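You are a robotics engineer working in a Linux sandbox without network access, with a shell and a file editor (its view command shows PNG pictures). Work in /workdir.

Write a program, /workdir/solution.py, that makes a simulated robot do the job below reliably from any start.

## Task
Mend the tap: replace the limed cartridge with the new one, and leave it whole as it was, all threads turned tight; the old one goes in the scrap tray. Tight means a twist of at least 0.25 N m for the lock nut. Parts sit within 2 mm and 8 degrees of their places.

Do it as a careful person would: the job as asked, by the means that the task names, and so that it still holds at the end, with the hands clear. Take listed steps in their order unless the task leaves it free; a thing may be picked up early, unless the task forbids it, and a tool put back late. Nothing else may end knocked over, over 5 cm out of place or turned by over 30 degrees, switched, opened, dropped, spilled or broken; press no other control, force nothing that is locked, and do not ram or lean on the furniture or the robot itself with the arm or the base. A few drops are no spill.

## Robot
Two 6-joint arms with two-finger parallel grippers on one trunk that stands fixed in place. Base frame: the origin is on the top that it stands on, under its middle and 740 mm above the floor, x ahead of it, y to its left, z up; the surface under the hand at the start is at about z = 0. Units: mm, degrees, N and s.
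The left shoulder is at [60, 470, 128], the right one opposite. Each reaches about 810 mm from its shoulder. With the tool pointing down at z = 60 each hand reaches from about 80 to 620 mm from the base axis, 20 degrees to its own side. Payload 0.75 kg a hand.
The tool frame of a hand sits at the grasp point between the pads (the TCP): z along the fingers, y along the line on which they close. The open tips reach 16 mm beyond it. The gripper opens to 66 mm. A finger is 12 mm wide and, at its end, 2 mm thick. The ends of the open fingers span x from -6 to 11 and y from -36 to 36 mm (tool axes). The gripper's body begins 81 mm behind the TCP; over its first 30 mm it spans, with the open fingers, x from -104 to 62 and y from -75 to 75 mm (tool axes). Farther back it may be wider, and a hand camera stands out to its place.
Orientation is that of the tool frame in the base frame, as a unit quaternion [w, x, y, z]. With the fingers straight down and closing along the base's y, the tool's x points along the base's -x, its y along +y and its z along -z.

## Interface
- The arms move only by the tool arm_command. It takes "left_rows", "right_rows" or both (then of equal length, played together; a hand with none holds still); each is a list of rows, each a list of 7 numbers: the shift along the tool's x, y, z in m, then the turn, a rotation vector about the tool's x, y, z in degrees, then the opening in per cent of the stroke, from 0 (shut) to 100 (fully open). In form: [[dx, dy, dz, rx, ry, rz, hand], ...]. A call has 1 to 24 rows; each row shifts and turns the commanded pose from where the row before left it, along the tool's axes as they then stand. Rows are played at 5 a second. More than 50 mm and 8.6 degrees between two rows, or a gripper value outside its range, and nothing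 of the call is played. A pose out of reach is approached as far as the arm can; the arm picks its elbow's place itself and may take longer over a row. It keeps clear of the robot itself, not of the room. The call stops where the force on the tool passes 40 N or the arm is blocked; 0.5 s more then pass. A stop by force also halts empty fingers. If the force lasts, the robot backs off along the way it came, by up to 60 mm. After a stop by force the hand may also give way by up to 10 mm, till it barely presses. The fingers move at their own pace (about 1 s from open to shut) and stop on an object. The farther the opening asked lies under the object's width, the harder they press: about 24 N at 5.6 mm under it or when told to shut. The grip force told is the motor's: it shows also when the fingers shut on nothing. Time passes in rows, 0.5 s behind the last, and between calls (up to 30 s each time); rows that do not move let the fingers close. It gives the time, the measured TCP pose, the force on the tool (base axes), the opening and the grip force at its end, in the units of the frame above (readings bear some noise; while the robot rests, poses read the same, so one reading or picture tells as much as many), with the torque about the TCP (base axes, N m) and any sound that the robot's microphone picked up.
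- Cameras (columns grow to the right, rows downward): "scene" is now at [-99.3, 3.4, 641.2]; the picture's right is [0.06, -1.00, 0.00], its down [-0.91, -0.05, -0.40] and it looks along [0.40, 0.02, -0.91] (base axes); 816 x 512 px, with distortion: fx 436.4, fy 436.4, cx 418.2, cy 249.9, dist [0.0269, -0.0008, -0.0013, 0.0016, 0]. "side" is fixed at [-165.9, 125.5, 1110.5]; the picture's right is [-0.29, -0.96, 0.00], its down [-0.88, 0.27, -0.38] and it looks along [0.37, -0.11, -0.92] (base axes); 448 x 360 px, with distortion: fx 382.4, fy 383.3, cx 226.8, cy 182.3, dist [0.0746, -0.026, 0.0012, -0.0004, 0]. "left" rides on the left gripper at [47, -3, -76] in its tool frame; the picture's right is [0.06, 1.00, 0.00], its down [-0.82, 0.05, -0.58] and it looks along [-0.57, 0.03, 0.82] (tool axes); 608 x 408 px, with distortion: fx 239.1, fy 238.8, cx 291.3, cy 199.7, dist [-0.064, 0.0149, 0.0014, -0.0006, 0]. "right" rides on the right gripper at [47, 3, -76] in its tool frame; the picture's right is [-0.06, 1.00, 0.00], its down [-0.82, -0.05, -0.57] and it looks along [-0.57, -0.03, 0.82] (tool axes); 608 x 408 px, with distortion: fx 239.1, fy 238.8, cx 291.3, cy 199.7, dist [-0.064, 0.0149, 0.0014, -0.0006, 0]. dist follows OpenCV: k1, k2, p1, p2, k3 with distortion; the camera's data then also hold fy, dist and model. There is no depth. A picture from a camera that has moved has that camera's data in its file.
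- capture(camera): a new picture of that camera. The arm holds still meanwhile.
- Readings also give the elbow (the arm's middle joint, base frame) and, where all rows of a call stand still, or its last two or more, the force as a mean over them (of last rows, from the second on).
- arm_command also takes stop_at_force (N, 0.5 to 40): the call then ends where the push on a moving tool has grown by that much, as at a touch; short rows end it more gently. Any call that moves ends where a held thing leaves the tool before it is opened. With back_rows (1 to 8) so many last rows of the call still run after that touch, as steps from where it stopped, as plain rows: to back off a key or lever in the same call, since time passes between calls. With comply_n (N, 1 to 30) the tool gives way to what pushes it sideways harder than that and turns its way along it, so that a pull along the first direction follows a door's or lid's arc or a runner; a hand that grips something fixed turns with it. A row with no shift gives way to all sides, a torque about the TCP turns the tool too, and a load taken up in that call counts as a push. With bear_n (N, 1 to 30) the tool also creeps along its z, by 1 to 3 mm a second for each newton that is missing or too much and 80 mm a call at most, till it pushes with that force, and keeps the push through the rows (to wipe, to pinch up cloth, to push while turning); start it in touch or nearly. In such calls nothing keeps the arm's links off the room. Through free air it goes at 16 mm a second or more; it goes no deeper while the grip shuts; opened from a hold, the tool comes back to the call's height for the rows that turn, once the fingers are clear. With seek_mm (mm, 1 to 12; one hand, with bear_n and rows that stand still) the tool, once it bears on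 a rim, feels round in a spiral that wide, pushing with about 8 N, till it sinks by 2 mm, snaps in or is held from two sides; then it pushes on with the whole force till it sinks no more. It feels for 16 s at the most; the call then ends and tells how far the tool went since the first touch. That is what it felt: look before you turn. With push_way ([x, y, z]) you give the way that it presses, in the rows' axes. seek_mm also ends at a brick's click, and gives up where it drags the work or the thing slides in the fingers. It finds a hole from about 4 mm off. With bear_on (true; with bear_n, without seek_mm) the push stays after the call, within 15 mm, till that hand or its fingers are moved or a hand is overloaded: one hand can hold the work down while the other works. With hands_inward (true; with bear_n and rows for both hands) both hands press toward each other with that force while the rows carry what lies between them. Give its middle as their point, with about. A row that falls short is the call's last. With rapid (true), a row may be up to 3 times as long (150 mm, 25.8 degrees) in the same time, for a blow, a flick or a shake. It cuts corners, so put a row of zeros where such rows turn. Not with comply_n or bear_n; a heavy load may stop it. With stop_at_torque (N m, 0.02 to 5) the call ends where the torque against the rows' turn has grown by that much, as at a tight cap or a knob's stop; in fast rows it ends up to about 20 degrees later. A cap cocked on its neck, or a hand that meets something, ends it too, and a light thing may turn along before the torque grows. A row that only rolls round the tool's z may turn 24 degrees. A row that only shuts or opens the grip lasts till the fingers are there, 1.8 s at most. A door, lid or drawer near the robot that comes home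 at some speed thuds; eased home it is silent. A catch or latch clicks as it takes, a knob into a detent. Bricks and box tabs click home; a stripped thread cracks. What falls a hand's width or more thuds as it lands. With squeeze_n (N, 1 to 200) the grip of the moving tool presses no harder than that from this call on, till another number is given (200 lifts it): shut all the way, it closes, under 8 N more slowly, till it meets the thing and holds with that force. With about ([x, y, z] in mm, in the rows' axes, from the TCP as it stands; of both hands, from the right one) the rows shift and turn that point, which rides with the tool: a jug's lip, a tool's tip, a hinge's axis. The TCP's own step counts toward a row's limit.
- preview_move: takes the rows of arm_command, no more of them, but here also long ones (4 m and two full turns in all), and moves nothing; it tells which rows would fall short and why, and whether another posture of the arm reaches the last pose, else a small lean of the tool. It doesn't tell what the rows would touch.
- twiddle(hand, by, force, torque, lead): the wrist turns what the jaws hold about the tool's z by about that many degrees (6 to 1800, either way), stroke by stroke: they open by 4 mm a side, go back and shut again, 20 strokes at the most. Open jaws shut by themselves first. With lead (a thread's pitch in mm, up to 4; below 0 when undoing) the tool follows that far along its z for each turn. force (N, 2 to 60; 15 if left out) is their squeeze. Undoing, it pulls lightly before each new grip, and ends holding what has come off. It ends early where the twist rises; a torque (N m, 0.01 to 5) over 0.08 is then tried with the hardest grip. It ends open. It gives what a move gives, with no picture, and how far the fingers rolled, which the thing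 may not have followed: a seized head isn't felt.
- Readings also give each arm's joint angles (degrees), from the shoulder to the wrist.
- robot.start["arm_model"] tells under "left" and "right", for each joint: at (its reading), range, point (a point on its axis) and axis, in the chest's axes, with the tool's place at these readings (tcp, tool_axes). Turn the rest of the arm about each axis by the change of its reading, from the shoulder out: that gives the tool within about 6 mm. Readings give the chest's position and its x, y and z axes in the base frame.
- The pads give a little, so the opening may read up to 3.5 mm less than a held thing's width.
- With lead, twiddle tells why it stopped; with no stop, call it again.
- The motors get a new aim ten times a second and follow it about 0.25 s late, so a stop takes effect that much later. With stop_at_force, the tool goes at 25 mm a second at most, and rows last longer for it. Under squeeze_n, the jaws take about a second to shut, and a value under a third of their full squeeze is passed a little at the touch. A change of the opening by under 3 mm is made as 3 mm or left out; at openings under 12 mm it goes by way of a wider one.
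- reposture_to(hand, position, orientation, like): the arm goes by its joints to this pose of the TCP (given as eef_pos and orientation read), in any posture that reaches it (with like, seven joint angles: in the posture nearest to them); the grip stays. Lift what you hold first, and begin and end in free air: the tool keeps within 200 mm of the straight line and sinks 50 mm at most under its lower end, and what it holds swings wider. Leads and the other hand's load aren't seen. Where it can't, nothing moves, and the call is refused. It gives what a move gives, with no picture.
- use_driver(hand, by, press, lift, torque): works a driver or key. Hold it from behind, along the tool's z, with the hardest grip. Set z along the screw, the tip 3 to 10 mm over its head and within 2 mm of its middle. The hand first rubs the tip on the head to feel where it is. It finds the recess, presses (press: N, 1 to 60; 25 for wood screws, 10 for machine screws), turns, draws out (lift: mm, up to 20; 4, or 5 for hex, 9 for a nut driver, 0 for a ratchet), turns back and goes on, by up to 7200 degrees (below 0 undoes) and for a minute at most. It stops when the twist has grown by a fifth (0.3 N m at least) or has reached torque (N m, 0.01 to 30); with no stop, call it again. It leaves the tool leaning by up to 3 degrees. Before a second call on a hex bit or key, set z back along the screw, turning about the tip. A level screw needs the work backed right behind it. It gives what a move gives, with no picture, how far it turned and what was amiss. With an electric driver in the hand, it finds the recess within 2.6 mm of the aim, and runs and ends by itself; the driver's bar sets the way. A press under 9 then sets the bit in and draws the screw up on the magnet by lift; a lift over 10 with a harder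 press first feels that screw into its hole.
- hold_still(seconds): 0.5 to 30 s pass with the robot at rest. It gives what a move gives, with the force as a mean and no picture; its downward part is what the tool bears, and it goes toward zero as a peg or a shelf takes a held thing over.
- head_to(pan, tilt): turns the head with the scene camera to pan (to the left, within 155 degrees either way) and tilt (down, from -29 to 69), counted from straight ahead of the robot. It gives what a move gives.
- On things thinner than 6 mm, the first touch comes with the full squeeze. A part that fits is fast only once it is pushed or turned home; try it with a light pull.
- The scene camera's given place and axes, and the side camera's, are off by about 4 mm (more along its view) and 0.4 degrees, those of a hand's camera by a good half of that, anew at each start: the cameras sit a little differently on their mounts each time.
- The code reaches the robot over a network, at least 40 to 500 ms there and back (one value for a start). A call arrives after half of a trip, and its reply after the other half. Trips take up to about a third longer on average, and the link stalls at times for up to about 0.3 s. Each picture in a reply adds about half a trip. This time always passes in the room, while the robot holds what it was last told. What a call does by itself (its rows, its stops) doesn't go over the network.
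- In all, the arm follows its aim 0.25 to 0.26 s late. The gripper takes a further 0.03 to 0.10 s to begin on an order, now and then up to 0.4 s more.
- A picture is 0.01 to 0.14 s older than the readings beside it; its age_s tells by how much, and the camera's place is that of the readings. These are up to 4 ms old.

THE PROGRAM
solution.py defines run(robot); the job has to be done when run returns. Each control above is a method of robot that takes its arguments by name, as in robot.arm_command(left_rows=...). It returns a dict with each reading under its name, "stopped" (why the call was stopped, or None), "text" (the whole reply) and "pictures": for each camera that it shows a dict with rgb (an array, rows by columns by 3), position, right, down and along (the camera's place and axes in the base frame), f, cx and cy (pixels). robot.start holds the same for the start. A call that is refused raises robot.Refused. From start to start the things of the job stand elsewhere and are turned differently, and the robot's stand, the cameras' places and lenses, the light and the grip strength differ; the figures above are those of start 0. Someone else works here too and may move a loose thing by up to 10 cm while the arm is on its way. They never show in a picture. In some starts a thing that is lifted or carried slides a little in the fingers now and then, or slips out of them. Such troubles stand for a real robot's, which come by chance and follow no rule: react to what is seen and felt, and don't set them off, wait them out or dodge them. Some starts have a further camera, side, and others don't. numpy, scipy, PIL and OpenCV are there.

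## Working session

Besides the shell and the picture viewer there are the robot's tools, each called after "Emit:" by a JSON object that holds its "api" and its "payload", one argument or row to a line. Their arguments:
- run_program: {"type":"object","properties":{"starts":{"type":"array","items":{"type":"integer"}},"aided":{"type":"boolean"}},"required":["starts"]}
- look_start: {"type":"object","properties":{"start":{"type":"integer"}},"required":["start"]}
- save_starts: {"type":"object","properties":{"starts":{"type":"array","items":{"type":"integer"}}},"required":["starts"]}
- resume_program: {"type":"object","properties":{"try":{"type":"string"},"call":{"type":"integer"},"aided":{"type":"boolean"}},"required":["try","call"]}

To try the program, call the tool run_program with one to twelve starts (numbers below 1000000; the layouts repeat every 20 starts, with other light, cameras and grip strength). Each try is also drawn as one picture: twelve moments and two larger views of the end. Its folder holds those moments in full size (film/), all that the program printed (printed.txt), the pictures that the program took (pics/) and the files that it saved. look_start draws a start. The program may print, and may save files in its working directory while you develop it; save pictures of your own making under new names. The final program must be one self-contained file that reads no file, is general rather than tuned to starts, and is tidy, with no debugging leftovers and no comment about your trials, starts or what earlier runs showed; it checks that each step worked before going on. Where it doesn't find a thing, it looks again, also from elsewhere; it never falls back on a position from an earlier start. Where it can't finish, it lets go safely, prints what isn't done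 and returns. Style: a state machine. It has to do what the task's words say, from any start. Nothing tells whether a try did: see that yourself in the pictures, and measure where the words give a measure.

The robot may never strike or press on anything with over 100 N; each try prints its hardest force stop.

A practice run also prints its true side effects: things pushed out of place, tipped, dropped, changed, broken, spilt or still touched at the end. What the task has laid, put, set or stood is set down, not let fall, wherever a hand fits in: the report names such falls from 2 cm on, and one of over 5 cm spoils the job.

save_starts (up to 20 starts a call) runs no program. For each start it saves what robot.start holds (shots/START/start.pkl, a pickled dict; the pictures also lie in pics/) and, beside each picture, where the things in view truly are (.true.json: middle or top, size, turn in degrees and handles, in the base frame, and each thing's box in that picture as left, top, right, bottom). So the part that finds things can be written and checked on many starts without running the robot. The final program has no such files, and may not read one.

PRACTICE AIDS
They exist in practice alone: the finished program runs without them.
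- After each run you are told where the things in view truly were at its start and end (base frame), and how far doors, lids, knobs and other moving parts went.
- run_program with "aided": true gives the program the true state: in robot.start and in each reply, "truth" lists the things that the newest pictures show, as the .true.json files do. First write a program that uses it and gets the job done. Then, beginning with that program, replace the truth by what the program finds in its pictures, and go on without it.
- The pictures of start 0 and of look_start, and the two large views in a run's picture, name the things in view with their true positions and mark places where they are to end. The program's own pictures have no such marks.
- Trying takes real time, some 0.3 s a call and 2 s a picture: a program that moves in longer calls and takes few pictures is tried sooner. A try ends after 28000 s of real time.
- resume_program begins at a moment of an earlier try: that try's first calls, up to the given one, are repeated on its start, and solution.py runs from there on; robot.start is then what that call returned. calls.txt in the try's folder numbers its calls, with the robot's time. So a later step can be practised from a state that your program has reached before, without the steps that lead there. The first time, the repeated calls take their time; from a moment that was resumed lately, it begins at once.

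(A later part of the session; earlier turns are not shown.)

View /workdir/v/m0.png

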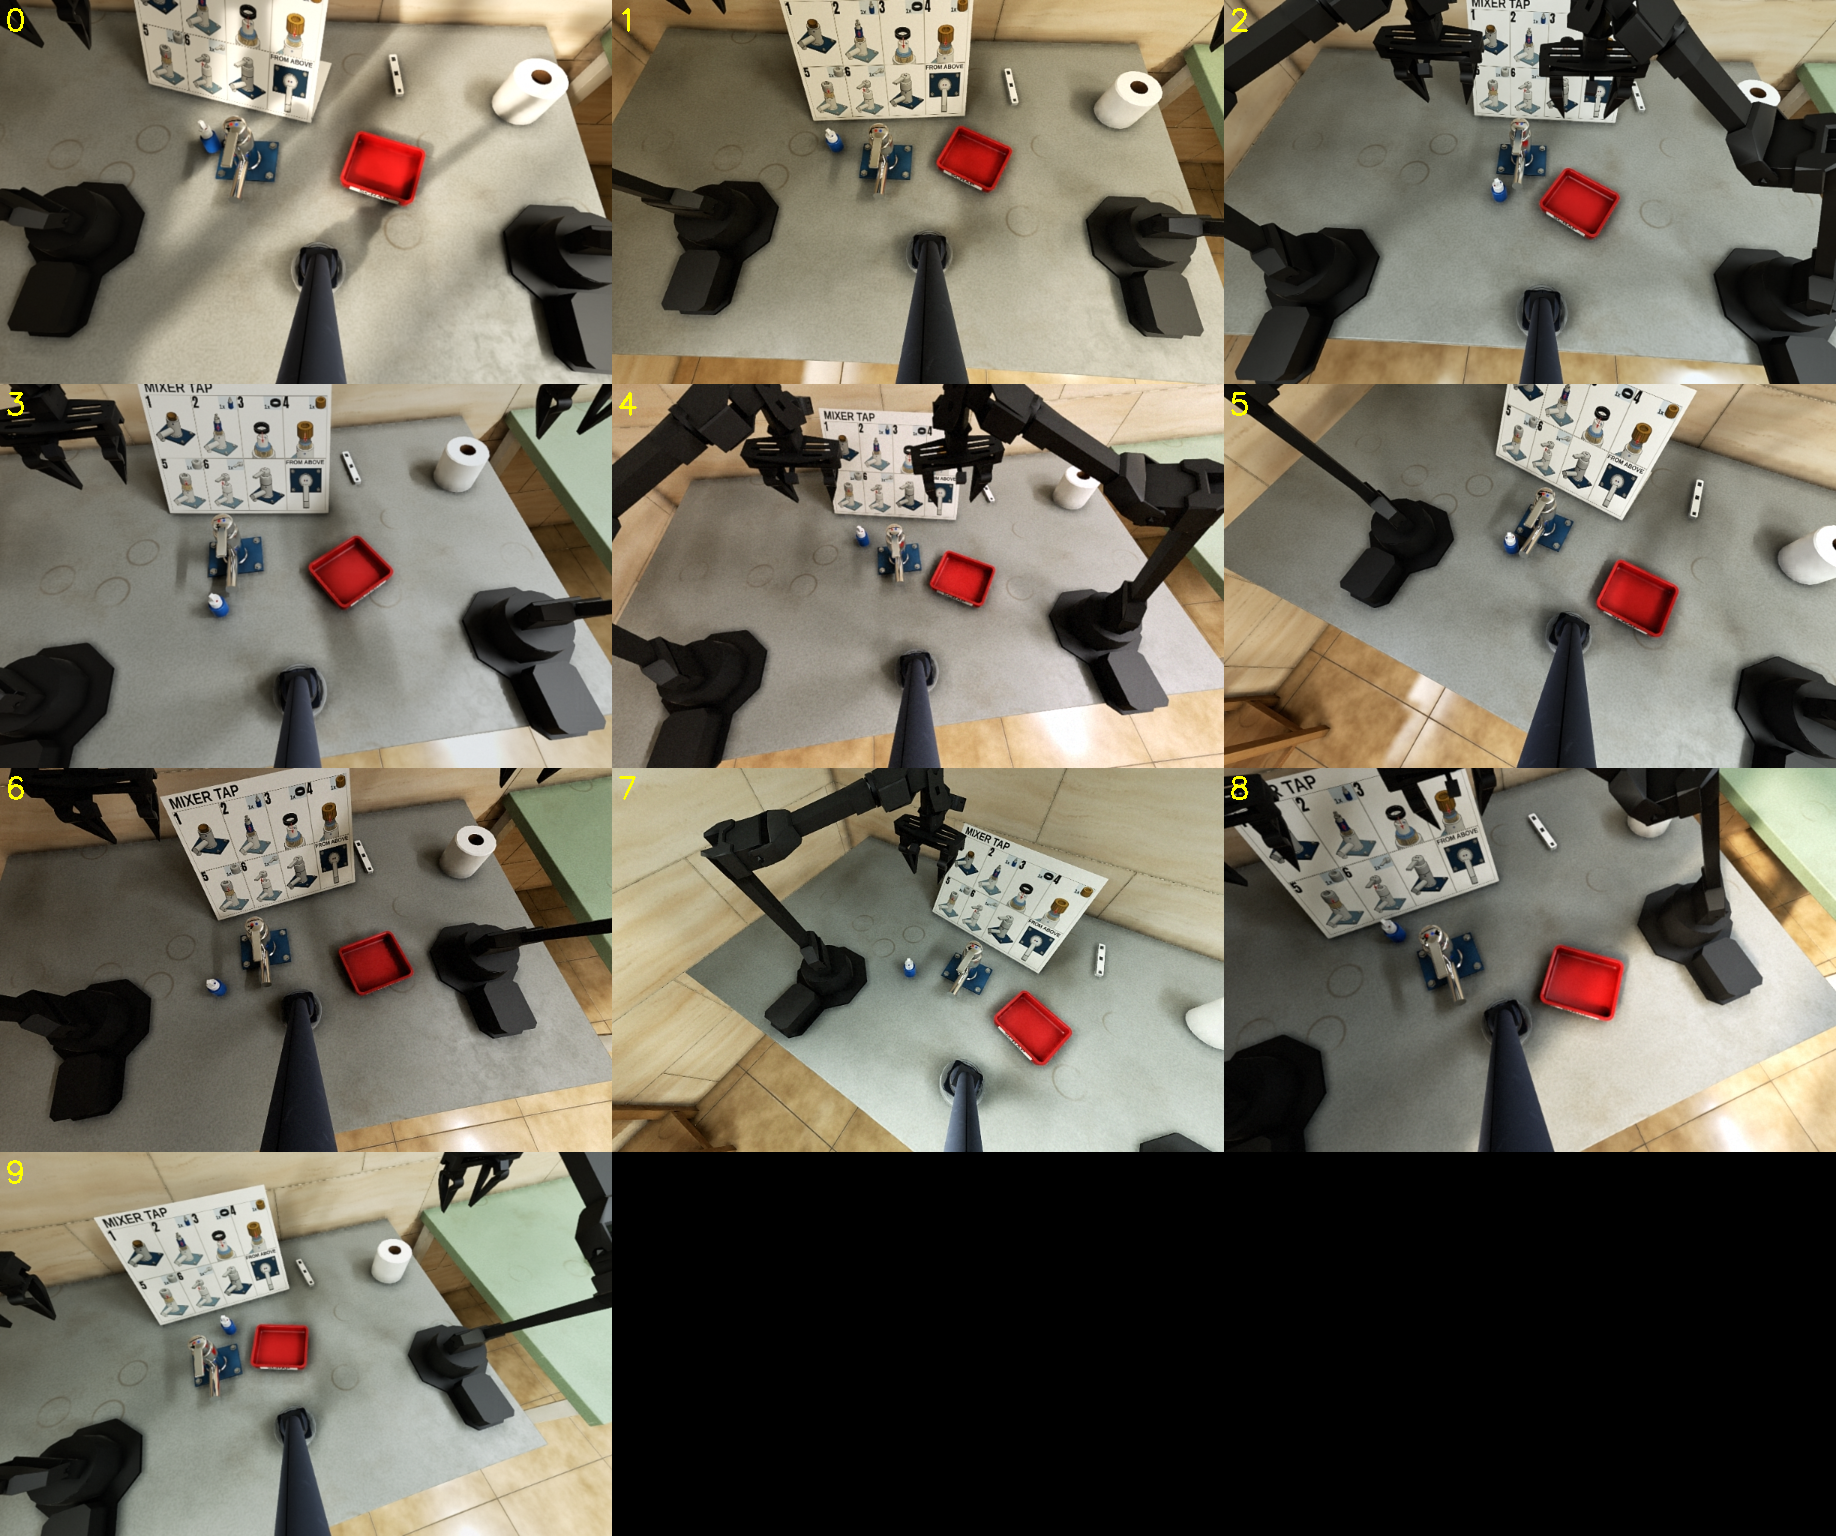

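View /workdir/v/m10.png

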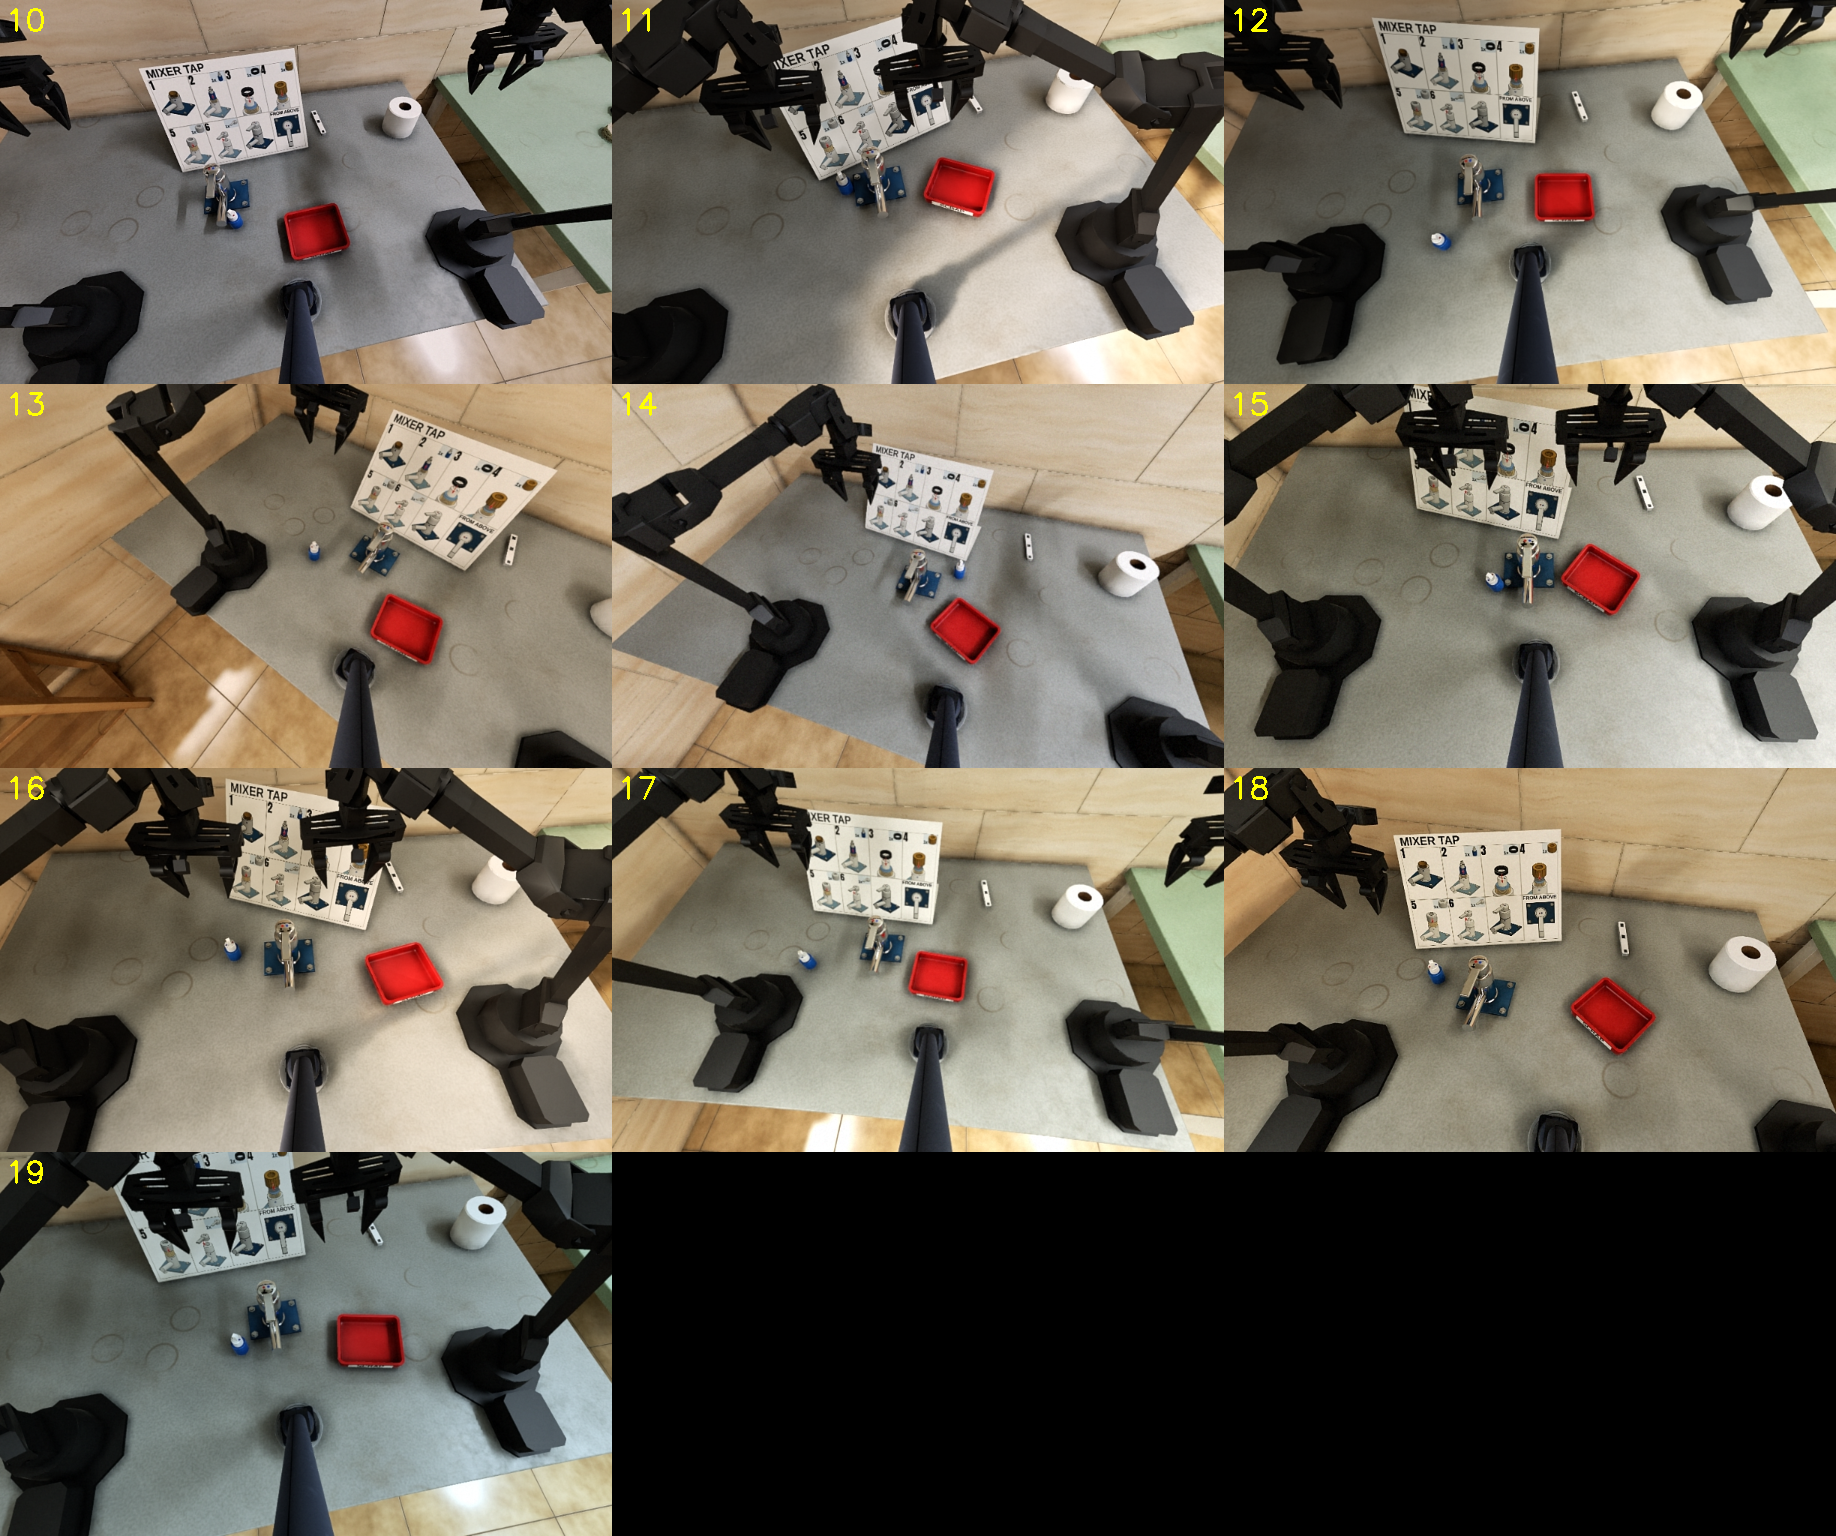

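```bash
cd /workdir; python3 -c "
import json,glob,pickle
for i in range(20):
    th={}
    for f in glob.glob(f'shots/{i}/pics/*.true.json'):
        for t in json.load(open(f))['things']: th[t['name']]=t
    s=pickle.load(open(f'shots/{i}/start.pkl','rb'))
    print(i, s['left_eef_pos'], s['right_eef_pos'], s['chest position'], s['arm_model']['left']['point'][1])
    for n,t in sorted(th.items()): print('    ',n,t.get('centre',t.get('top')),t['size'],t['yaw'],t.get('tilt'),t.get('foot_top_z'))
"
```

```text
0 [265.6, 386.9, 299.9] [299.9, -470.3, 324.0] [-0.1, 0.1, 128.0] [60.0, 470.0, 0.0]
     cartridge [274.0, 257.0, 40.0] [35.0, 35.0, 80.0] 58.0 19 [-5.0, 85.0]
     dome cover [238.0, 170.0, 95.0] [54.0, 54.0, 38.0] -90.0 0 [76.0, 115.0]
     leaflet [485.0, 219.0, 133.0] [420.0, 193.0, 265.0] -103.0 0 [0.0, 265.0]
     scrap tray [226.0, -127.0, 4.0] [136.0, 116.0] -107.0 None None
     tap lever [204.0, 170.0, 132.0] [44.0, 111.0, 33.0] -90.0 3 [112.0, 151.0]
     toilet roll [418.0, -450.0, 49.0] [110.0, 95.0, 98.0] -11.0 0 [0.0, 98.0]
1 [388.1, 434.3, 299.0] [300.1, -470.1, 324.0] [0.1, -0.2, 128.0] [60.0, 470.0, 0.0]
     airer arm [498.0, -220.0, 6.0] [127.0, 19.0, 11.0] 6.0 0 [0.0, 11.0]
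     cartridge [276.0, 255.0, 40.0] [35.0, 35.0, 80.0] -128.0 0 [0.0, 80.0]
     dome cover [238.0, 120.0, 95.0] [54.0, 54.0, 38.0] -90.0 0 [76.0, 115.0]
     leaflet [469.0, 132.0, 133.0] [420.0, 193.0, 265.0] -85.0 0 [0.0, 265.0]
     scrap tray [247.0, -105.0, 4.0] [136.0, 116.0] -116.0 None None
     tap lever [204.0, 120.0, 132.0] [44.0, 111.0, 33.0] -90.0 3 [112.0, 151.0]
     toilet roll [418.0, -500.0, 49.0] [110.0, 95.0, 98.0] -11.0 0 [0.0, 98.0]
2 [303.8, 182.0, 298.7] [282.3, -57.2, 297.2] [0.1, -0.0, 127.9] [60.0, 470.0, 0.0]
     cartridge [270.0, 116.0, 40.0] [35.0, 35.0, 80.0] -53.0 0 [0.0, 80.0]
     dome cover [388.0, 70.0, 95.0] [54.0, 54.0, 38.0] -90.0 0 [76.0, 115.0]
     leaflet [635.0, 14.0, 133.0] [420.0, 193.0, 265.0] -91.0 0 [0.0, 265.0]
     scrap tray [255.0, -80.0, 15.0] [150.0, 130.0, 30.0] -121.0 0 [0.0, 30.0]
     tap lever [354.0, 70.0, 132.0] [44.0, 111.0, 33.0] -90.0 3 [112.0, 151.0]
3 [320.3, 269.5, 299.0] [300.5, -470.2, 324.2] [-0.0, -0.1, 127.9] [60.0, 470.0, 0.0]
     cartridge [199.0, 155.0, 40.0] [35.0, 35.0, 80.0] 49.0 0 [0.0, 80.0]
     dome cover [338.0, 120.0, 95.0] [54.0, 54.0, 38.0] -90.0 0 [76.0, 115.0]
     leaflet [564.0, 68.0, 133.0] [420.0, 193.0, 265.0] -98.0 0 [0.0, 265.0]
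     scrap tray [249.0, -147.0, 4.0] [136.0, 116.0] -61.0 None None
     tap lever [304.0, 120.0, 132.0] [44.0, 111.0, 33.0] -90.0 3 [112.0, 151.0]
     toilet roll [518.0, -500.0, 49.0] [110.0, 95.0, 98.0] -11.0 0 [0.0, 98.0]
4 [312.0, 168.4, 297.9] [267.4, -106.9, 297.4] [0.1, -0.1, 128.1] [60.0, 470.0, 0.0]
     cartridge [414.0, 127.0, 40.0] [35.0, 35.0, 80.0] 58.0 0 [0.0, 80.0]
     dome cover [338.0, 20.0, 95.0] [54.0, 54.0, 38.0] -90.0 0 [76.0, 115.0]
     leaflet [606.0, 2.0, 133.0] [420.0, 193.0, 265.0] -101.0 0 [0.0, 265.0]
     scrap tray [236.0, -158.0, 15.0] [150.0, 130.0, 30.0] -121.0 0 [0.0, 30.0]
     tap lever [304.0, 20.0, 132.0] [44.0, 111.0, 33.0] -90.0 3 [112.0, 151.0]
5 [348.1, 386.2, 299.4] [300.1, -469.9, 324.2] [0.2, -0.0, 128.3] [60.0, 470.0, 0.0]
     cartridge [145.0, 218.0, 40.0] [35.0, 35.0, 80.0] 123.0 0 [0.0, 80.0]
     dome cover [238.0, 170.0, 95.0] [54.0, 54.0, 38.0] -90.0 0 [76.0, 115.0]
     leaflet [468.0, 186.0, 133.0] [420.0, 193.0, 265.0] -97.0 0 [0.0, 265.0]
     scrap tray [151.0, -110.0, 4.0] [136.0, 116.0] -93.0 None None
     tap lever [204.0, 170.0, 132.0] [44.0, 111.0, 33.0] -90.0 3 [112.0, 151.0]
     toilet roll [418.0, -450.0, 49.0] [110.0, 95.0, 98.0] -11.0 0 [0.0, 98.0]
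6 [277.0, 221.4, 331.2] [300.3, -469.9, 324.2] [0.0, 0.1, 128.0] [60.0, 470.0, 0.0]
     airer arm [448.0, -270.0, 6.0] [127.0, 19.0, 11.0] 6.0 0 [0.0, 11.0]
     cartridge [94.0, 196.0, 40.0] [35.0, 35.0, 80.0] -95.0 0 [0.0, 80.0]
     dome cover [188.0, 70.0, 95.0] [54.0, 54.0, 38.0] -90.0 0 [76.0, 115.0]
     leaflet [424.0, -1.0, 133.0] [420.0, 193.0, 265.0] -81.0 0 [0.0, 265.0]
     scrap tray [91.0, -208.0, 4.0] [136.0, 116.0] -79.0 None None
     tap lever [154.0, 70.0, 132.0] [44.0, 111.0, 33.0] -90.0 3 [112.0, 151.0]
     toilet roll [368.0, -550.0, 49.0] [110.0, 95.0, 98.0] -11.0 0 [0.0, 98.0]
7 [309.9, 281.2, 298.9] [300.4, -469.6, 324.5] [0.1, 0.0, 128.0] [60.0, 470.0, 0.0]
     cartridge [195.0, 272.0, 40.0] [35.0, 35.0, 80.0] -146.0 0 [0.0, 80.0]
     dome cover [288.0, 120.0, 95.0] [54.0, 54.0, 38.0] -90.0 0 [76.0, 115.0]
     leaflet [523.0, 124.0, 133.0] [420.0, 193.0, 265.0] -98.0 0 [0.0, 265.0]
     scrap tray [219.0, -97.0, 4.0] [136.0, 116.0] -109.0 None None
     tap lever [254.0, 120.0, 132.0] [44.0, 111.0, 33.0] -90.0 3 [112.0, 151.0]
     toilet roll [468.0, -500.0, 49.0] [110.0, 95.0, 98.0] -11.0 0 [0.0, 98.0]
8 [278.4, 219.5, 299.2] [281.2, -60.5, 297.1] [0.1, 0.1, 128.1] [60.0, 470.0, 0.0]
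     airer arm [448.0, -270.0, 6.0] [127.0, 19.0, 11.0] 6.0 0 [0.0, 11.0]
     cartridge [293.0, 163.0, 40.0] [35.0, 35.0, 80.0] 29.0 0 [0.0, 80.0]
     dome cover [188.0, 70.0, 95.0] [54.0, 54.0, 38.0] -90.0 0 [76.0, 115.0]
     leaflet [443.0, 102.0, 133.0] [420.0, 193.0, 265.0] -90.0 0 [0.0, 265.0]
     scrap tray [21.0, -180.0, 15.0] [150.0, 130.0, 30.0] -129.0 0 [0.0, 30.0]
     tap lever [154.0, 70.0, 132.0] [44.0, 111.0, 33.0] -90.0 3 [112.0, 151.0]
9 [271.9, 382.3, 300.2] [300.3, -470.0, 323.9] [0.0, 0.0, 127.9] [60.0, 470.0, 0.0]
     cartridge [340.0, 116.0, 40.0] [35.0, 35.0, 80.0] 75.0 0 [0.0, 80.0]
     dome cover [238.0, 170.0, 95.0] [54.0, 54.0, 38.0] -90.0 0 [76.0, 115.0]
     leaflet [529.0, 116.0, 133.0] [420.0, 193.0, 265.0] -87.0 0 [0.0, 265.0]
     scrap tray [231.0, -19.0, 4.0] [136.0, 116.0] -109.0 None None
     tap lever [204.0, 170.0, 132.0] [44.0, 111.0, 33.0] -90.0 3 [112.0, 151.0]
     toilet roll [418.0, -450.0, 49.0] [110.0, 95.0, 98.0] -11.0 0 [0.0, 98.0]
10 [338.9, 399.7, 328.0] [300.1, -470.0, 324.0] [0.0, 0.1, 128.1] [60.0, 470.0, 0.0]
     cartridge [240.0, 143.0, 40.0] [35.0, 35.0, 80.0] 48.0 0 [0.0, 80.0]
     dome cover [338.0, 170.0, 95.0] [54.0, 54.0, 38.0] -90.0 0 [76.0, 115.0]
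     leaflet [567.0, 106.0, 133.0] [420.0, 193.0, 265.0] -86.0 0 [0.0, 265.0]
     scrap tray [167.0, -73.0, 4.0] [136.0, 116.0] -87.0 None None
     tap lever [304.0, 170.0, 132.0] [44.0, 111.0, 33.0] -90.0 3 [112.0, 151.0]
     toilet roll [518.0, -450.0, 49.0] [110.0, 95.0, 98.0] -11.0 0 [0.0, 98.0]
11 [259.1, 129.6, 298.3] [267.5, -107.6, 297.8] [0.0, 0.0, 128.0] [60.0, 470.0, 0.0]
     cartridge [344.0, 105.0, 40.0] [35.0, 35.0, 80.0] -157.0 0 [0.0, 80.0]
     dome cover [338.0, 20.0, 95.0] [54.0, 54.0, 38.0] -90.0 0 [76.0, 115.0]
     leaflet [545.0, 4.0, 133.0] [420.0, 193.0, 265.0] -72.0 0 [0.0, 265.0]
     scrap tray [277.0, -183.0, 15.0] [150.0, 130.0, 30.0] -122.0 0 [0.0, 30.0]
     tap lever [304.0, 20.0, 132.0] [44.0, 111.0, 33.0] -90.0 3 [112.0, 151.0]
12 [297.7, 353.7, 299.9] [300.3, -469.6, 324.1] [-0.1, 0.0, 128.0] [60.0, 470.0, 0.0]
     airer arm [498.0, -220.0, 6.0] [127.0, 19.0, 11.0] 6.0 0 [0.0, 11.0]
     cartridge [82.0, 215.0, 40.0] [35.0, 35.0, 80.0] 89.0 0 [0.0, 80.0]
     dome cover [238.0, 120.0, 95.0] [54.0, 54.0, 38.0] -90.0 0 [76.0, 115.0]
     leaflet [507.0, 131.0, 133.0] [420.0, 193.0, 265.0] -102.0 0 [0.0, 265.0]
     scrap tray [168.0, -110.0, 4.0] [136.0, 116.0] -97.0 None None
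     tap lever [204.0, 120.0, 132.0] [44.0, 111.0, 33.0] -90.0 3 [112.0, 151.0]
     toilet roll [418.0, -500.0, 49.0] [110.0, 95.0, 98.0] -11.0 0 [0.0, 98.0]
13 [316.4, 314.7, 321.1] [300.0, -470.1, 324.1] [-0.0, 0.0, 128.1] [60.0, 470.0, 0.0]
     cartridge [221.0, 274.0, 40.0] [35.0, 35.0, 80.0] -34.0 0 [0.0, 80.0]
     dome cover [338.0, 120.0, 95.0] [54.0, 54.0, 38.0] -90.0 0 [76.0, 115.0]
     leaflet [551.0, 73.0, 133.0] [420.0, 193.0, 265.0] -93.0 0 [0.0, 265.0]
     scrap tray [172.0, -59.0, 4.0] [136.0, 116.0] -84.0 None None
     tap lever [304.0, 120.0, 132.0] [44.0, 111.0, 33.0] -90.0 3 [112.0, 151.0]
     toilet roll [518.0, -500.0, 49.0] [110.0, 95.0, 98.0] -11.0 0 [0.0, 98.0]
14 [347.0, 330.6, 299.4] [300.3, -470.3, 324.2] [0.0, -0.0, 127.9] [60.0, 470.0, 0.0]
     cartridge [400.0, 49.0, 40.0] [35.0, 35.0, 80.0] -55.0 0 [0.0, 80.0]
     dome cover [338.0, 170.0, 95.0] [54.0, 54.0, 38.0] -90.0 0 [76.0, 115.0]
     leaflet [589.0, 233.0, 133.0] [420.0, 193.0, 265.0] -97.0 0 [0.0, 265.0]
     scrap tray [207.0, -9.0, 4.0] [136.0, 116.0] -116.0 None None
     tap lever [304.0, 170.0, 132.0] [44.0, 111.0, 33.0] -90.0 3 [112.0, 151.0]
     toilet roll [518.0, -450.0, 49.0] [110.0, 95.0, 98.0] -11.0 0 [0.0, 98.0]
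15 [262.3, 122.6, 297.8] [269.5, -102.7, 297.8] [0.1, -0.2, 128.0] [60.0, 470.0, 0.0]
     airer arm [498.0, -320.0, 6.0] [127.0, 19.0, 11.0] 6.0 0 [0.0, 11.0]
     cartridge [189.0, 105.0, 40.0] [35.0, 35.0, 80.0] 149.0 9 [-3.0, 83.0]
     dome cover [238.0, 20.0, 95.0] [54.0, 54.0, 38.0] -90.0 0 [76.0, 115.0]
     leaflet [477.0, 121.0, 133.0] [420.0, 193.0, 265.0] -104.0 0 [0.0, 265.0]
     scrap tray [206.0, -158.0, 15.0] [150.0, 130.0, 30.0] -127.0 0 [0.0, 30.0]
     tap lever [204.0, 20.0, 132.0] [44.0, 111.0, 33.0] -90.0 3 [112.0, 151.0]
16 [258.2, 131.0, 298.8] [271.5, -97.0, 297.3] [-0.0, 0.0, 128.0] [60.0, 470.0, 0.0]
     cartridge [303.0, 162.0, 40.0] [35.0, 35.0, 80.0] 114.0 0 [0.0, 80.0]
     dome cover [288.0, 20.0, 95.0] [54.0, 54.0, 38.0] -90.0 0 [76.0, 115.0]
     leaflet [520.0, -36.0, 133.0] [420.0, 193.0, 265.0] -111.0 0 [0.0, 265.0]
     scrap tray [208.0, -261.0, 15.0] [150.0, 130.0, 30.0] -78.0 0 [0.0, 30.0]
     tap lever [254.0, 20.0, 132.0] [44.0, 111.0, 33.0] -90.0 3 [112.0, 151.0]
17 [314.9, 331.8, 299.6] [300.3, -469.8, 324.5] [0.1, 0.1, 127.9] [60.0, 470.0, 0.0]
     cartridge [207.0, 380.0, 40.0] [35.0, 35.0, 80.0] -162.0 0 [0.0, 80.0]
     dome cover [288.0, 170.0, 95.0] [54.0, 54.0, 38.0] -90.0 0 [76.0, 115.0]
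     leaflet [500.0, 221.0, 133.0] [420.0, 193.0, 265.0] -93.0 0 [0.0, 265.0]
     scrap tray [194.0, -15.0, 4.0] [136.0, 116.0] -96.0 None None
     tap lever [254.0, 170.0, 132.0] [44.0, 111.0, 33.0] -90.0 3 [112.0, 151.0]
     toilet roll [468.0, -450.0, 49.0] [110.0, 95.0, 98.0] -11.0 0 [0.0, 98.0]
18 [263.7, 407.8, 300.5] [299.9, -469.9, 324.2] [0.0, -0.1, 128.1] [60.0, 470.0, 0.0]
     cartridge [312.0, 359.0, 40.0] [35.0, 35.0, 80.0] -54.0 0 [0.0, 80.0]
     dome cover [288.0, 220.0, 95.0] [54.0, 54.0, 38.0] -90.0 0 [76.0, 115.0]
     leaflet [545.0, 284.0, 133.0] [420.0, 193.0, 265.0] -75.0 0 [0.0, 265.0]
     scrap tray [284.0, -93.0, 4.0] [136.0, 116.0] -127.0 None None
     tap lever [254.0, 220.0, 132.0] [44.0, 111.0, 33.0] -90.0 3 [112.0, 151.0]
     toilet roll [468.0, -400.0, 49.0] [110.0, 95.0, 98.0] -11.0 0 [0.0, 98.0]
19 [273.3, 94.4, 297.7] [260.7, -123.9, 298.4] [-0.0, 0.1, 128.0] [60.0, 470.0, 0.0]
     airer arm [548.0, -320.0, 6.0] [127.0, 19.0, 11.0] 6.0 0 [0.0, 11.0]
     cartridge [216.0, 109.0, 40.0] [35.0, 35.0, 80.0] -117.0 0 [0.0, 80.0]
     dome cover [288.0, 20.0, 95.0] [54.0, 54.0, 38.0] -90.0 0 [76.0, 115.0]
     leaflet [571.0, 116.0, 133.0] [420.0, 193.0, 265.0] -86.0 0 [0.0, 265.0]
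     scrap tray [174.0, -204.0, 15.0] [150.0, 130.0, 30.0] -102.0 0 [0.0, 30.0]
     tap lever [254.0, 20.0, 132.0] [44.0, 111.0, 33.0] -90.0 3 [112.0, 151.0]
```

```bash
cd /workdir; cat > lib0.py <<'EOF'
import numpy as np, cv2, pickle, json
from scipy.spatial.transform import Rotation as Rot
def quatR(q): return Rot.from_quat([q[1],q[2],q[3],q[0]]).as_matrix()
def Rq(R):
    q=Rot.from_matrix(R).as_quat(); return [float(q[3]),float(q[0]),float(q[1]),float(q[2])]
def rv(v): return Rot.from_rotvec(np.radians(v)).as_matrix()
DOWN=np.diag([-1.,1.,-1.])
def down(yaw=0,pitch=0): return rv([0,0,yaw])@DOWN@rv([0,pitch,0])
class Arm:
    def __init__(s,robot,hand):
        s.r=robot; s.h=hand; s.last=robot.start; s.p,s.R=s.pose(); s.g=100*s.last[hand+'_gripper_width']/66
        s.g=min(100,s.g)
    def pose(s): return np.array(s.last[s.h+'_eef_pos']),quatR(s.last[s.h+'_orientation'])
    def rows(s,p,R,g,step=40,ang=7):
        p=np.array(p,float); w=Rot.from_matrix(s.R.T@R).as_rotvec(degrees=True)
        n=int(max(1,np.ceil(np.linalg.norm(p-s.p)/step),np.ceil(np.linalg.norm(w)/ang)))
        out=[]; Rc=s.R
        for i in range(n):
            out.append([*map(float,Rc.T@(p-s.p)/n/1000),*map(float,w/n),float(g)]); Rc=Rc@rv(w/n)
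        return out
    def go(s,p=None,R=None,g=None,step=40,ang=7,hold=0,**k):
        p=s.p if p is None else np.array(p,float); R=s.R if R is None else R; g=s.g if g is None else g
        rows=s.rows(p,R,g,step,ang)+[[0,0,0,0,0,0,float(g)]]*hold
        for i in range(0,len(rows),24):
            s.last=s.r.arm_command(**{s.h+'_rows':rows[i:i+24]},**k)
            if s.last['stopped']: break
        s.p,s.R,s.g=p,R,g
        s.show('go')
        return s.last
    def show(s,tag):
        p,R=s.pose(); l=s.last;h=s.h
        print(f"{tag} t={l['time']} cmd={s.p.round(1)} err={(p-s.p).round(1)} rerr={Rot.from_matrix(R@s.R.T).as_rotvec(degrees=True).round(1)} F={l[h+'_force']} M={l[h+'_moment']} w={l[h+'_gripper_width']} gf={l[h+'_grip_force']} q={l[h+'_joint angles']} stop={l['stopped']}")
EOF
cat > solution.py <<'EOF'
import sys; sys.path.insert(0,'/workdir')
EOF
cat lib0.py > solution.py; cat >> solution.py <<'EOF'
def run(robot):
    print(robot.start.keys())
    T={t['name']:t for t in robot.start['truth']} if isinstance(robot.start['truth'],list) else robot.start['truth']
    print(T)
    a=Arm(robot,'left')
    tap=np.array(T['dome cover']['centre'])
    r=a.go([tap[0],tap[1],300],down(0))
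    print(r['text']); print(r.keys(), r['pictures'].keys())
    r=robot.capture(camera='left'); print(r['text']); print(r.keys())
    for dy in (-100,0,100):
        a.go([tap[0]+100,tap[1]+dy+30,240],down(0,0)); robot.capture(camera='left')
        a.go([tap[0]+130,tap[1]+dy+30,200],down(0,0)); robot.capture(camera='left')
    a.go([tap[0],tap[1],240],down(0)); robot.capture(camera='left')
    a.go([tap[0],tap[1],190],down(0)); robot.capture(camera='left')
    a.go([tap[0]-50,tap[1],190],down(0)); robot.capture(camera='left')
    a.go([tap[0]-50,tap[1],190],down(-45)); robot.capture(camera='left')
    a.go([tap[0],tap[1],190],down(-90)); robot.capture(camera='left')
    a.go([tap[0],tap[1],190],down(-150)); robot.capture(camera='left')
    robot.capture(camera='scene')
EOF
```

```text
(no output)
```

Emit:
{"api": "run_program", "payload": {
  "starts": [12],
  "aided": true
}}

```text
start 12: the program ran to its end; ended at 20 s after 27 calls; force stops 0; side effects: none; picture: runs/002_start12/film.png
truly, at the start (base frame, mm): cartridge middle [82.0, 215.0, 40.0], turned 89.0 degrees; dome cover middle [238.0, 120.0, 95.0], turned -90.0 degrees; tap lever middle [204.0, 120.0, 132.0], turned -90.0 degrees; scrap tray top [168.0, -110.0, 4.0], turned -97.0 degrees; toilet roll middle [418.0, -500.0, 49.0], turned -11.0 degrees; leaflet middle [507.0, 131.0, 133.0], turned -102.0 degrees; airer arm middle [498.0, -220.0, 6.0], turned 6.0 degrees
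truly, at the end (base frame, mm): cartridge middle [82.0, 215.0, 40.0], turned 89.0 degrees; dome cover middle [238.0, 120.0, 95.0], turned -90.0 degrees; tap lever middle [204.0, 120.0, 132.0], turned -90.0 degrees; scrap tray top [168.0, -110.0, 4.0], turned -97.0 degrees; leaflet middle [507.0, 131.0, 133.0], turned -102.0 degrees; toilet roll middle [418.0, -500.0, 49.0], turned -11.0 degrees; scrap tray middle [168.0, -110.0, 15.0], turned -97.0 degrees; airer arm middle [498.0, -220.0, 6.0], turned 6.0 degrees
t_force', 'right_moment', 'right_gripper_width', 'right_grip_force', 'right_joint angles', 'right_elbow', "left joints allow a turn about the tool's z of", 'chest position', 'chest axes', 'head pan, tilt', 'truth', 'pictures']) dict_keys([])
taken
dict_keys(['stopped', 'text', 'taken', 'truth', 'pictures'])
go t=3.4 cmd=[338.  50. 240.] err=[-2.  -0.3 -2.3] rerr=[ 0.9 -0.1  0.1] F=[-5.8, 8.3, -4.5] M=[-0.03, 0.02, 0.06] w=65.9 gf=0.0 q=[56.9, 35.3, 0.0, 35.5, -0.6, 109.9, 56.8] stop=None
go t=4.5 cmd=[368.  50. 200.] err=[-0.9 -1.4  2.8] rerr=[ 0.3 -0.6  0.2] F=[-0.9, 0.2, 0.2] M=[0.05, 0.02, 0.06] w=65.9 gf=0.1 q=[54.2, 37.6, 0.0, 38.2, -0.6, 104.0, 54.2] stop=None
go t=5.8 cmd=[338. 150. 240.] err=[ 2.  -3.7 -7.2] rerr=[1.  0.1 0.1] F=[3.8, -5.3, 2.8] M=[0.02, -0.01, 0.07] w=65.9 gf=0.1 q=[49.4, 14.3, 0.0, 70.2, -0.6, 96.3, 49.4] stop=None
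go t=6.8 cmd=[368. 150. 200.] err=[-0.7  0.5  1.8] rerr=[ 0.1 -0.6  0.1] F=[-0.3, -0.9, 1.5] M=[0.04, -0.03, 0.08] w=65.9 gf=0.1 q=[46.4, 16.4, 0.0, 73.1, -0.5, 90.2, 46.4] stop=None
go t=8.1 cmd=[338. 250. 240.] err=[ 1.2 -2.5 -4.9] rerr=[0.5 0.  0.1] F=[4.2, -3.4, 1.0] M=[-0.04, -0.09, 0.09] w=65.9 gf=0.0 q=[38.8, -0.2, 0.0, 89.0, -0.4, 91.6, 38.9] stop=None
go t=9.2 cmd=[368. 250. 200.] err=[-0.8 -0.6  2.9] rerr=[ 0.  -0.6  0. ] F=[-0.9, -0.5, 1.6] M=[0.03, -0.02, 0.09] w=65.9 gf=0.1 q=[35.9, 3.5, 0.0, 90.6, -0.3, 85.5, 35.9] stop=None
go t=10.9 cmd=[238. 120. 240.] err=[-0.4  1.  -3.1] rerr=[ 0.7 -0.3 -0.3] F=[-1.2, 4.4, -2.2] M=[-0.03, 0.01, -0.07] w=65.9 gf=0.1 q=[63.3, 6.6, 0.0, 80.1, -0.5, 93.8, 62.9] stop=None
go t=11.9 cmd=[238. 120. 190.] err=[ 0.4 -0.9  1.9] rerr=[ 0.1 -0.6 -0.3] F=[1.1, -0.3, 1.8] M=[0.02, 0.02, -0.1] w=65.9 gf=0.1 q=[63.3, 6.8, 0.0, 88.5, -0.6, 84.6, 63.0] stop=None
go t=13.0 cmd=[188. 120. 190.] err=[ 2.9 -0.2 -5.8] rerr=[ 1.1 -0.3 -0.2] F=[2.7, -4.7, 1.2] M=[0.07, 0.06, -0.07] w=65.9 gf=0.1 q=[69.8, 3.8, 0.0, 93.7, -0.6, 83.3, 69.6] stop=None
go t=15.1 cmd=[188. 120. 190.] err=[ 2.4  0.8 -5.8] rerr=[ 1.1 -0.2  1. ] F=[1.1, -1.2, -0.9] M=[-0.02, -0.03, 0.08] w=65.9 gf=0.1 q=[69.9, 3.7, 0.0, 93.9, -0.6, 83.4, 25.7] stop=None
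go t=17.1 cmd=[238. 120. 190.] err=[-2.4  1.3 -2.7] rerr=[ 0.8 -0.3  0.4] F=[-3.4, 4.0, -1.9] M=[-0.04, -0.05, 0.08] w=65.9 gf=0.0 q=[63.6, 6.7, 0.0, 89.3, -0.6, 84.6, -26.0] stop=None
go t=19.6 cmd=[238. 120. 190.] err=[-1.   0.3 -2.3] rerr=[ 0.8 -0.5  0.3] F=[-2.8, 4.0, -1.3] M=[-0.01, -0.06, 0.09] w=65.9 gf=0.0 q=[63.6, 7.0, 0.0, 89.0, -0.8, 84.7, -86.1] stop=None
```

```bash
cd /workdir; R=runs/002_start12; ls $R $R/pics; head -c 4500 $R/printed.txt; cat $R/calls.txt | cut -c1-200
```

```text
runs/002_start12:
calls.txt
film
film.png
pics
printed.txt
solution.py

runs/002_start12/pics:
000_left.json
000_left.png
000_right.json
000_right.png
000_scene.json
000_scene.png
000_side.json
000_side.png
002_left.json
002_left.png
004_left.json
004_left.png
006_left.json
006_left.png
009_left.json
009_left.png
011_left.json
011_left.png
013_left.json
013_left.png
015_left.json
015_left.png
018_left.json
018_left.png
020_left.json
020_left.png
022_left.json
022_left.png
024_left.json
024_left.png
027_left.json
027_left.png
029_left.json
029_left.png
030_scene.json
030_scene.png
dict_keys(['stopped', 'text', 'time', 'left_eef_pos', 'left_orientation', 'left_force', 'left_moment', 'left_gripper_width', 'left_grip_force', 'left_joint angles', 'left_elbow', 'right_eef_pos', 'right_orientation', 'right_force', 'right_moment', 'right_gripper_width', 'right_grip_force', 'right_joint angles', 'right_elbow', 'chest position', 'chest axes', 'head pan, tilt', 'truth', 'pictures', 'arm_model'])
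{'cartridge': {'name': 'cartridge', 'centre': [82.0, 215.0, 40.0], 'size': [35.0, 35.0, 80.0], 'yaw': 89.0, 'tilt': 0, 'foot_top_z': [0.0, 80.0]}, 'dome cover': {'name': 'dome cover', 'centre': [238.0, 120.0, 95.0], 'size': [54.0, 54.0, 38.0], 'yaw': -90.0, 'tilt': 0, 'foot_top_z': [76.0, 115.0]}, 'tap lever': {'name': 'tap lever', 'centre': [204.0, 120.0, 132.0], 'size': [44.0, 111.0, 33.0], 'yaw': -90.0, 'tilt': 3, 'foot_top_z': [112.0, 151.0]}, 'scrap tray': {'name': 'scrap tray', 'top': [168.0, -110.0, 4.0], 'size': [136.0, 116.0], 'yaw': -97.0}, 'toilet roll': {'name': 'toilet roll', 'centre': [418.0, -500.0, 49.0], 'size': [110.0, 95.0, 98.0], 'yaw': -11.0, 'tilt': 0, 'foot_top_z': [0.0, 98.0]}, 'leaflet': {'name': 'leaflet', 'centre': [507.0, 131.0, 133.0], 'size': [420.0, 193.0, 265.0], 'yaw': -102.0, 'tilt': 0, 'foot_top_z': [0.0, 265.0]}, 'airer arm': {'name': 'airer arm', 'centre': [498.0, -220.0, 6.0], 'size': [127.0, 19.0, 11.0], 'yaw': 6.0, 'tilt': 0, 'foot_top_z': [0.0, 11.0]}}
go t=2.0 cmd=[238. 120. 300.] err=[-1.   2.8 -3.6] rerr=[ 0.8 -0.1 -0.2] F=[-1.5, 5.2, -4.3] M=[-0.01, 0.04, -0.06] w=65.9 gf=0.1 q=[63.2, 8.5, 0.0, 66.0, -0.5, 106.2, 62.9] stop=None
time: 2.0
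left_eef_pos: [237.0, 122.8, 296.4]
left_orientation: [0.001, 0.002, 1.0, 0.007]
left_force: [-1.5, 5.2, -4.3]
left_moment: [-0.01, 0.04, -0.06]
left_gripper_width: 65.9
left_grip_force: 0.1
left_joint angles: [63.2, 8.5, 0.0, 66.0, -0.5, 106.2, 62.9]
left_elbow: [106.1, 378.1, 416.1]
right_eef_pos: [300.4, -469.8, 324.1]
right_orientation: [-0.009, -0.004, 1.0, -0.002]
right_force: [0.6, -0.8, 0.5]
right_moment: [0.03, 0.05, -0.02]
right_gripper_width: 65.9
right_grip_force: 0.2
right_joint angles: [0.2, -19.0, 0.0, 91.0, -0.2, 109.0, -0.4]
right_elbow: [17.9, -469.9, 430.9]
left joints allow a turn about the tool's z of: [230.0, -110.0]
chest position: [-0.1, 0.0, 128.0]
chest axes: [[1.0, 0.0, 0.0], [0.0, 1.0, 0.0], [0.0, 0.0, 1.0]]
head pan, tilt: [-6.8, 64.2]
dict_keys(['stopped', 'text', 'time', 'left_eef_pos', 'left_orientation', 'left_force', 'left_moment', 'left_gripper_width', 'left_grip_force', 'left_joint angles', 'left_elbow', 'right_eef_pos', 'right_orientation', 'right_force', 'right_moment', 'right_gripper_width', 'right_grip_force', 'right_joint angles', 'right_elbow', "left joints allow a turn about the tool's z of", 'chest position', 'chest axes', 'head pan, tilt', 'truth', 'pictures']) dict_keys([])
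taken
dict_keys(['stopped', 'text', 'taken', 'truth', 'pictures'])
go t=3.4 cmd=[338.  50. 240.] err=[-2.  -0.3 -2.3] rerr=[ 0.9 -0.1  0.1] F=[-5.8, 8.3, -4.5] M=[-0.03, 0.02, 0.06] w=65.9 gf=0.0 q=[56.9, 35.3, 0.0, 35.5, -0.6, 109.9, 56.8] stop=None
go t=4.5 cmd=[368.  50. 200.] err=[-0.9 -1.4  2.8] rerr=[ 0.3 -0.6  0.2] F=[-0.9, 0.2, 0.2] M=[0.05, 0.02, 0.06] w=65.9 gf=0.1 q=[54.2, 37.6, 0.0, 38.2, -0.6, 104.0, 54.2] stop=None
go t=5.8 cmd=[338. 150. 240.] err=[ 2.  -3.7 -7.2] rerr=[1.  0.1 0.1] F=[3.8, -5.3, 2.8] M=[0.02, -0.01, 0.07] w=65.9 gf=0.1 q=[49.4, 14.3, 0.0, 70.2, -0.6, 96.3, 49.4] stop=None
go t=6.8 cmd=[368. 150. 200.] err=[-0.7  0.5  1.8] rerr=[ 0.1 -0.6  0.1] F=[-0.3, -0.9, 1.5] M=[0.04, -0.03, 0.08] w=65.9 gf=0.1 q=[46.4, 16.4, 0.0, 73.1, -0.5, 90.2, 46.4] stop=None
go t=8.1 cmd=[338. 250. 240.] err=[ 1.2 -2.5 -4.9] rerr=[0.5 0.  0.1] F=[4.2, -3.4, 1.0] M=[-0.04, -0.09, 0.09] w=65.9 gf=0.0 q=[38.8, -0.2, 0.0, 89.0, -0.4, 91.6, 38.9] stop=None
go t=9.2 cmd=[368. 250. 200.] err=[-0.8 -0.6  2.9] rerr=[ 0.  -0.6  0. ] F=[-0.9, -0.5, 1.6] M=[0.03, -0.02, 0.09] w=65.9 gf=0.1 q=[35.9, 3.5, 0.0, 90.6, -0.3, 85.5, 35.9] stop=None
go t=10.9 cmd=[238. 120. 240.] err=[-0.4  1.  -3.1] rerr=[ 0.7 -0.3 -0.3] F=[-1.2, 4.4, -2.2] M=[-0.03, 0.01, -0.07] w=65.9 gf=0.1 q=[63.3, 6.6, 0.0, 80.1, -0.5, 93.8, 62.9] stop=None
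go t=11.9 cmd=[238. 120. 190.] err=[ 0.4 -0.9  1.9] rerr=[ 0.1 -0.6 -0.3] F=[1.1, -0.3, 1.8] M=[0.02, 0.02, -0.1] w=65.9 gf=0.1 q=[63.3, 6.8, 0.0, 88.5, -0.6, 84.6, 63.0] stop=None
go t=13.0 cmd=[188. 120. 190.] err=[ 2.9 -0.2 -5.8] rerr=[ 1.1 -0.3 -0.2] F=[2.7, -4.7, 1.2] M=[0.07, 0.06, -0.07] w=65.9 gf1 2.0 s arm_command
2 2.0 s capture
3 3.4 s arm_command
4 3.5 s capture
5 4.5 s arm_command
6 4.6 s capture
7 5.8 s arm_command
8 5.8 s capture
9 6.8 s arm_command
10 6.9 s capture
11 8.1 s arm_command
12 8.2 s capture
13 9.2 s arm_command
14 9.3 s capture
15 10.9 s arm_command
16 10.9 s capture
17 11.9 s arm_command
18 12.0 s capture
19 13.0 s arm_command
20 13.1 s capture
21 15.1 s arm_command
22 15.1 s capture
23 17.1 s arm_command
24 17.2 s capture
25 19.6 s arm_command
26 19.7 s capture
27 19.8 s capture
```

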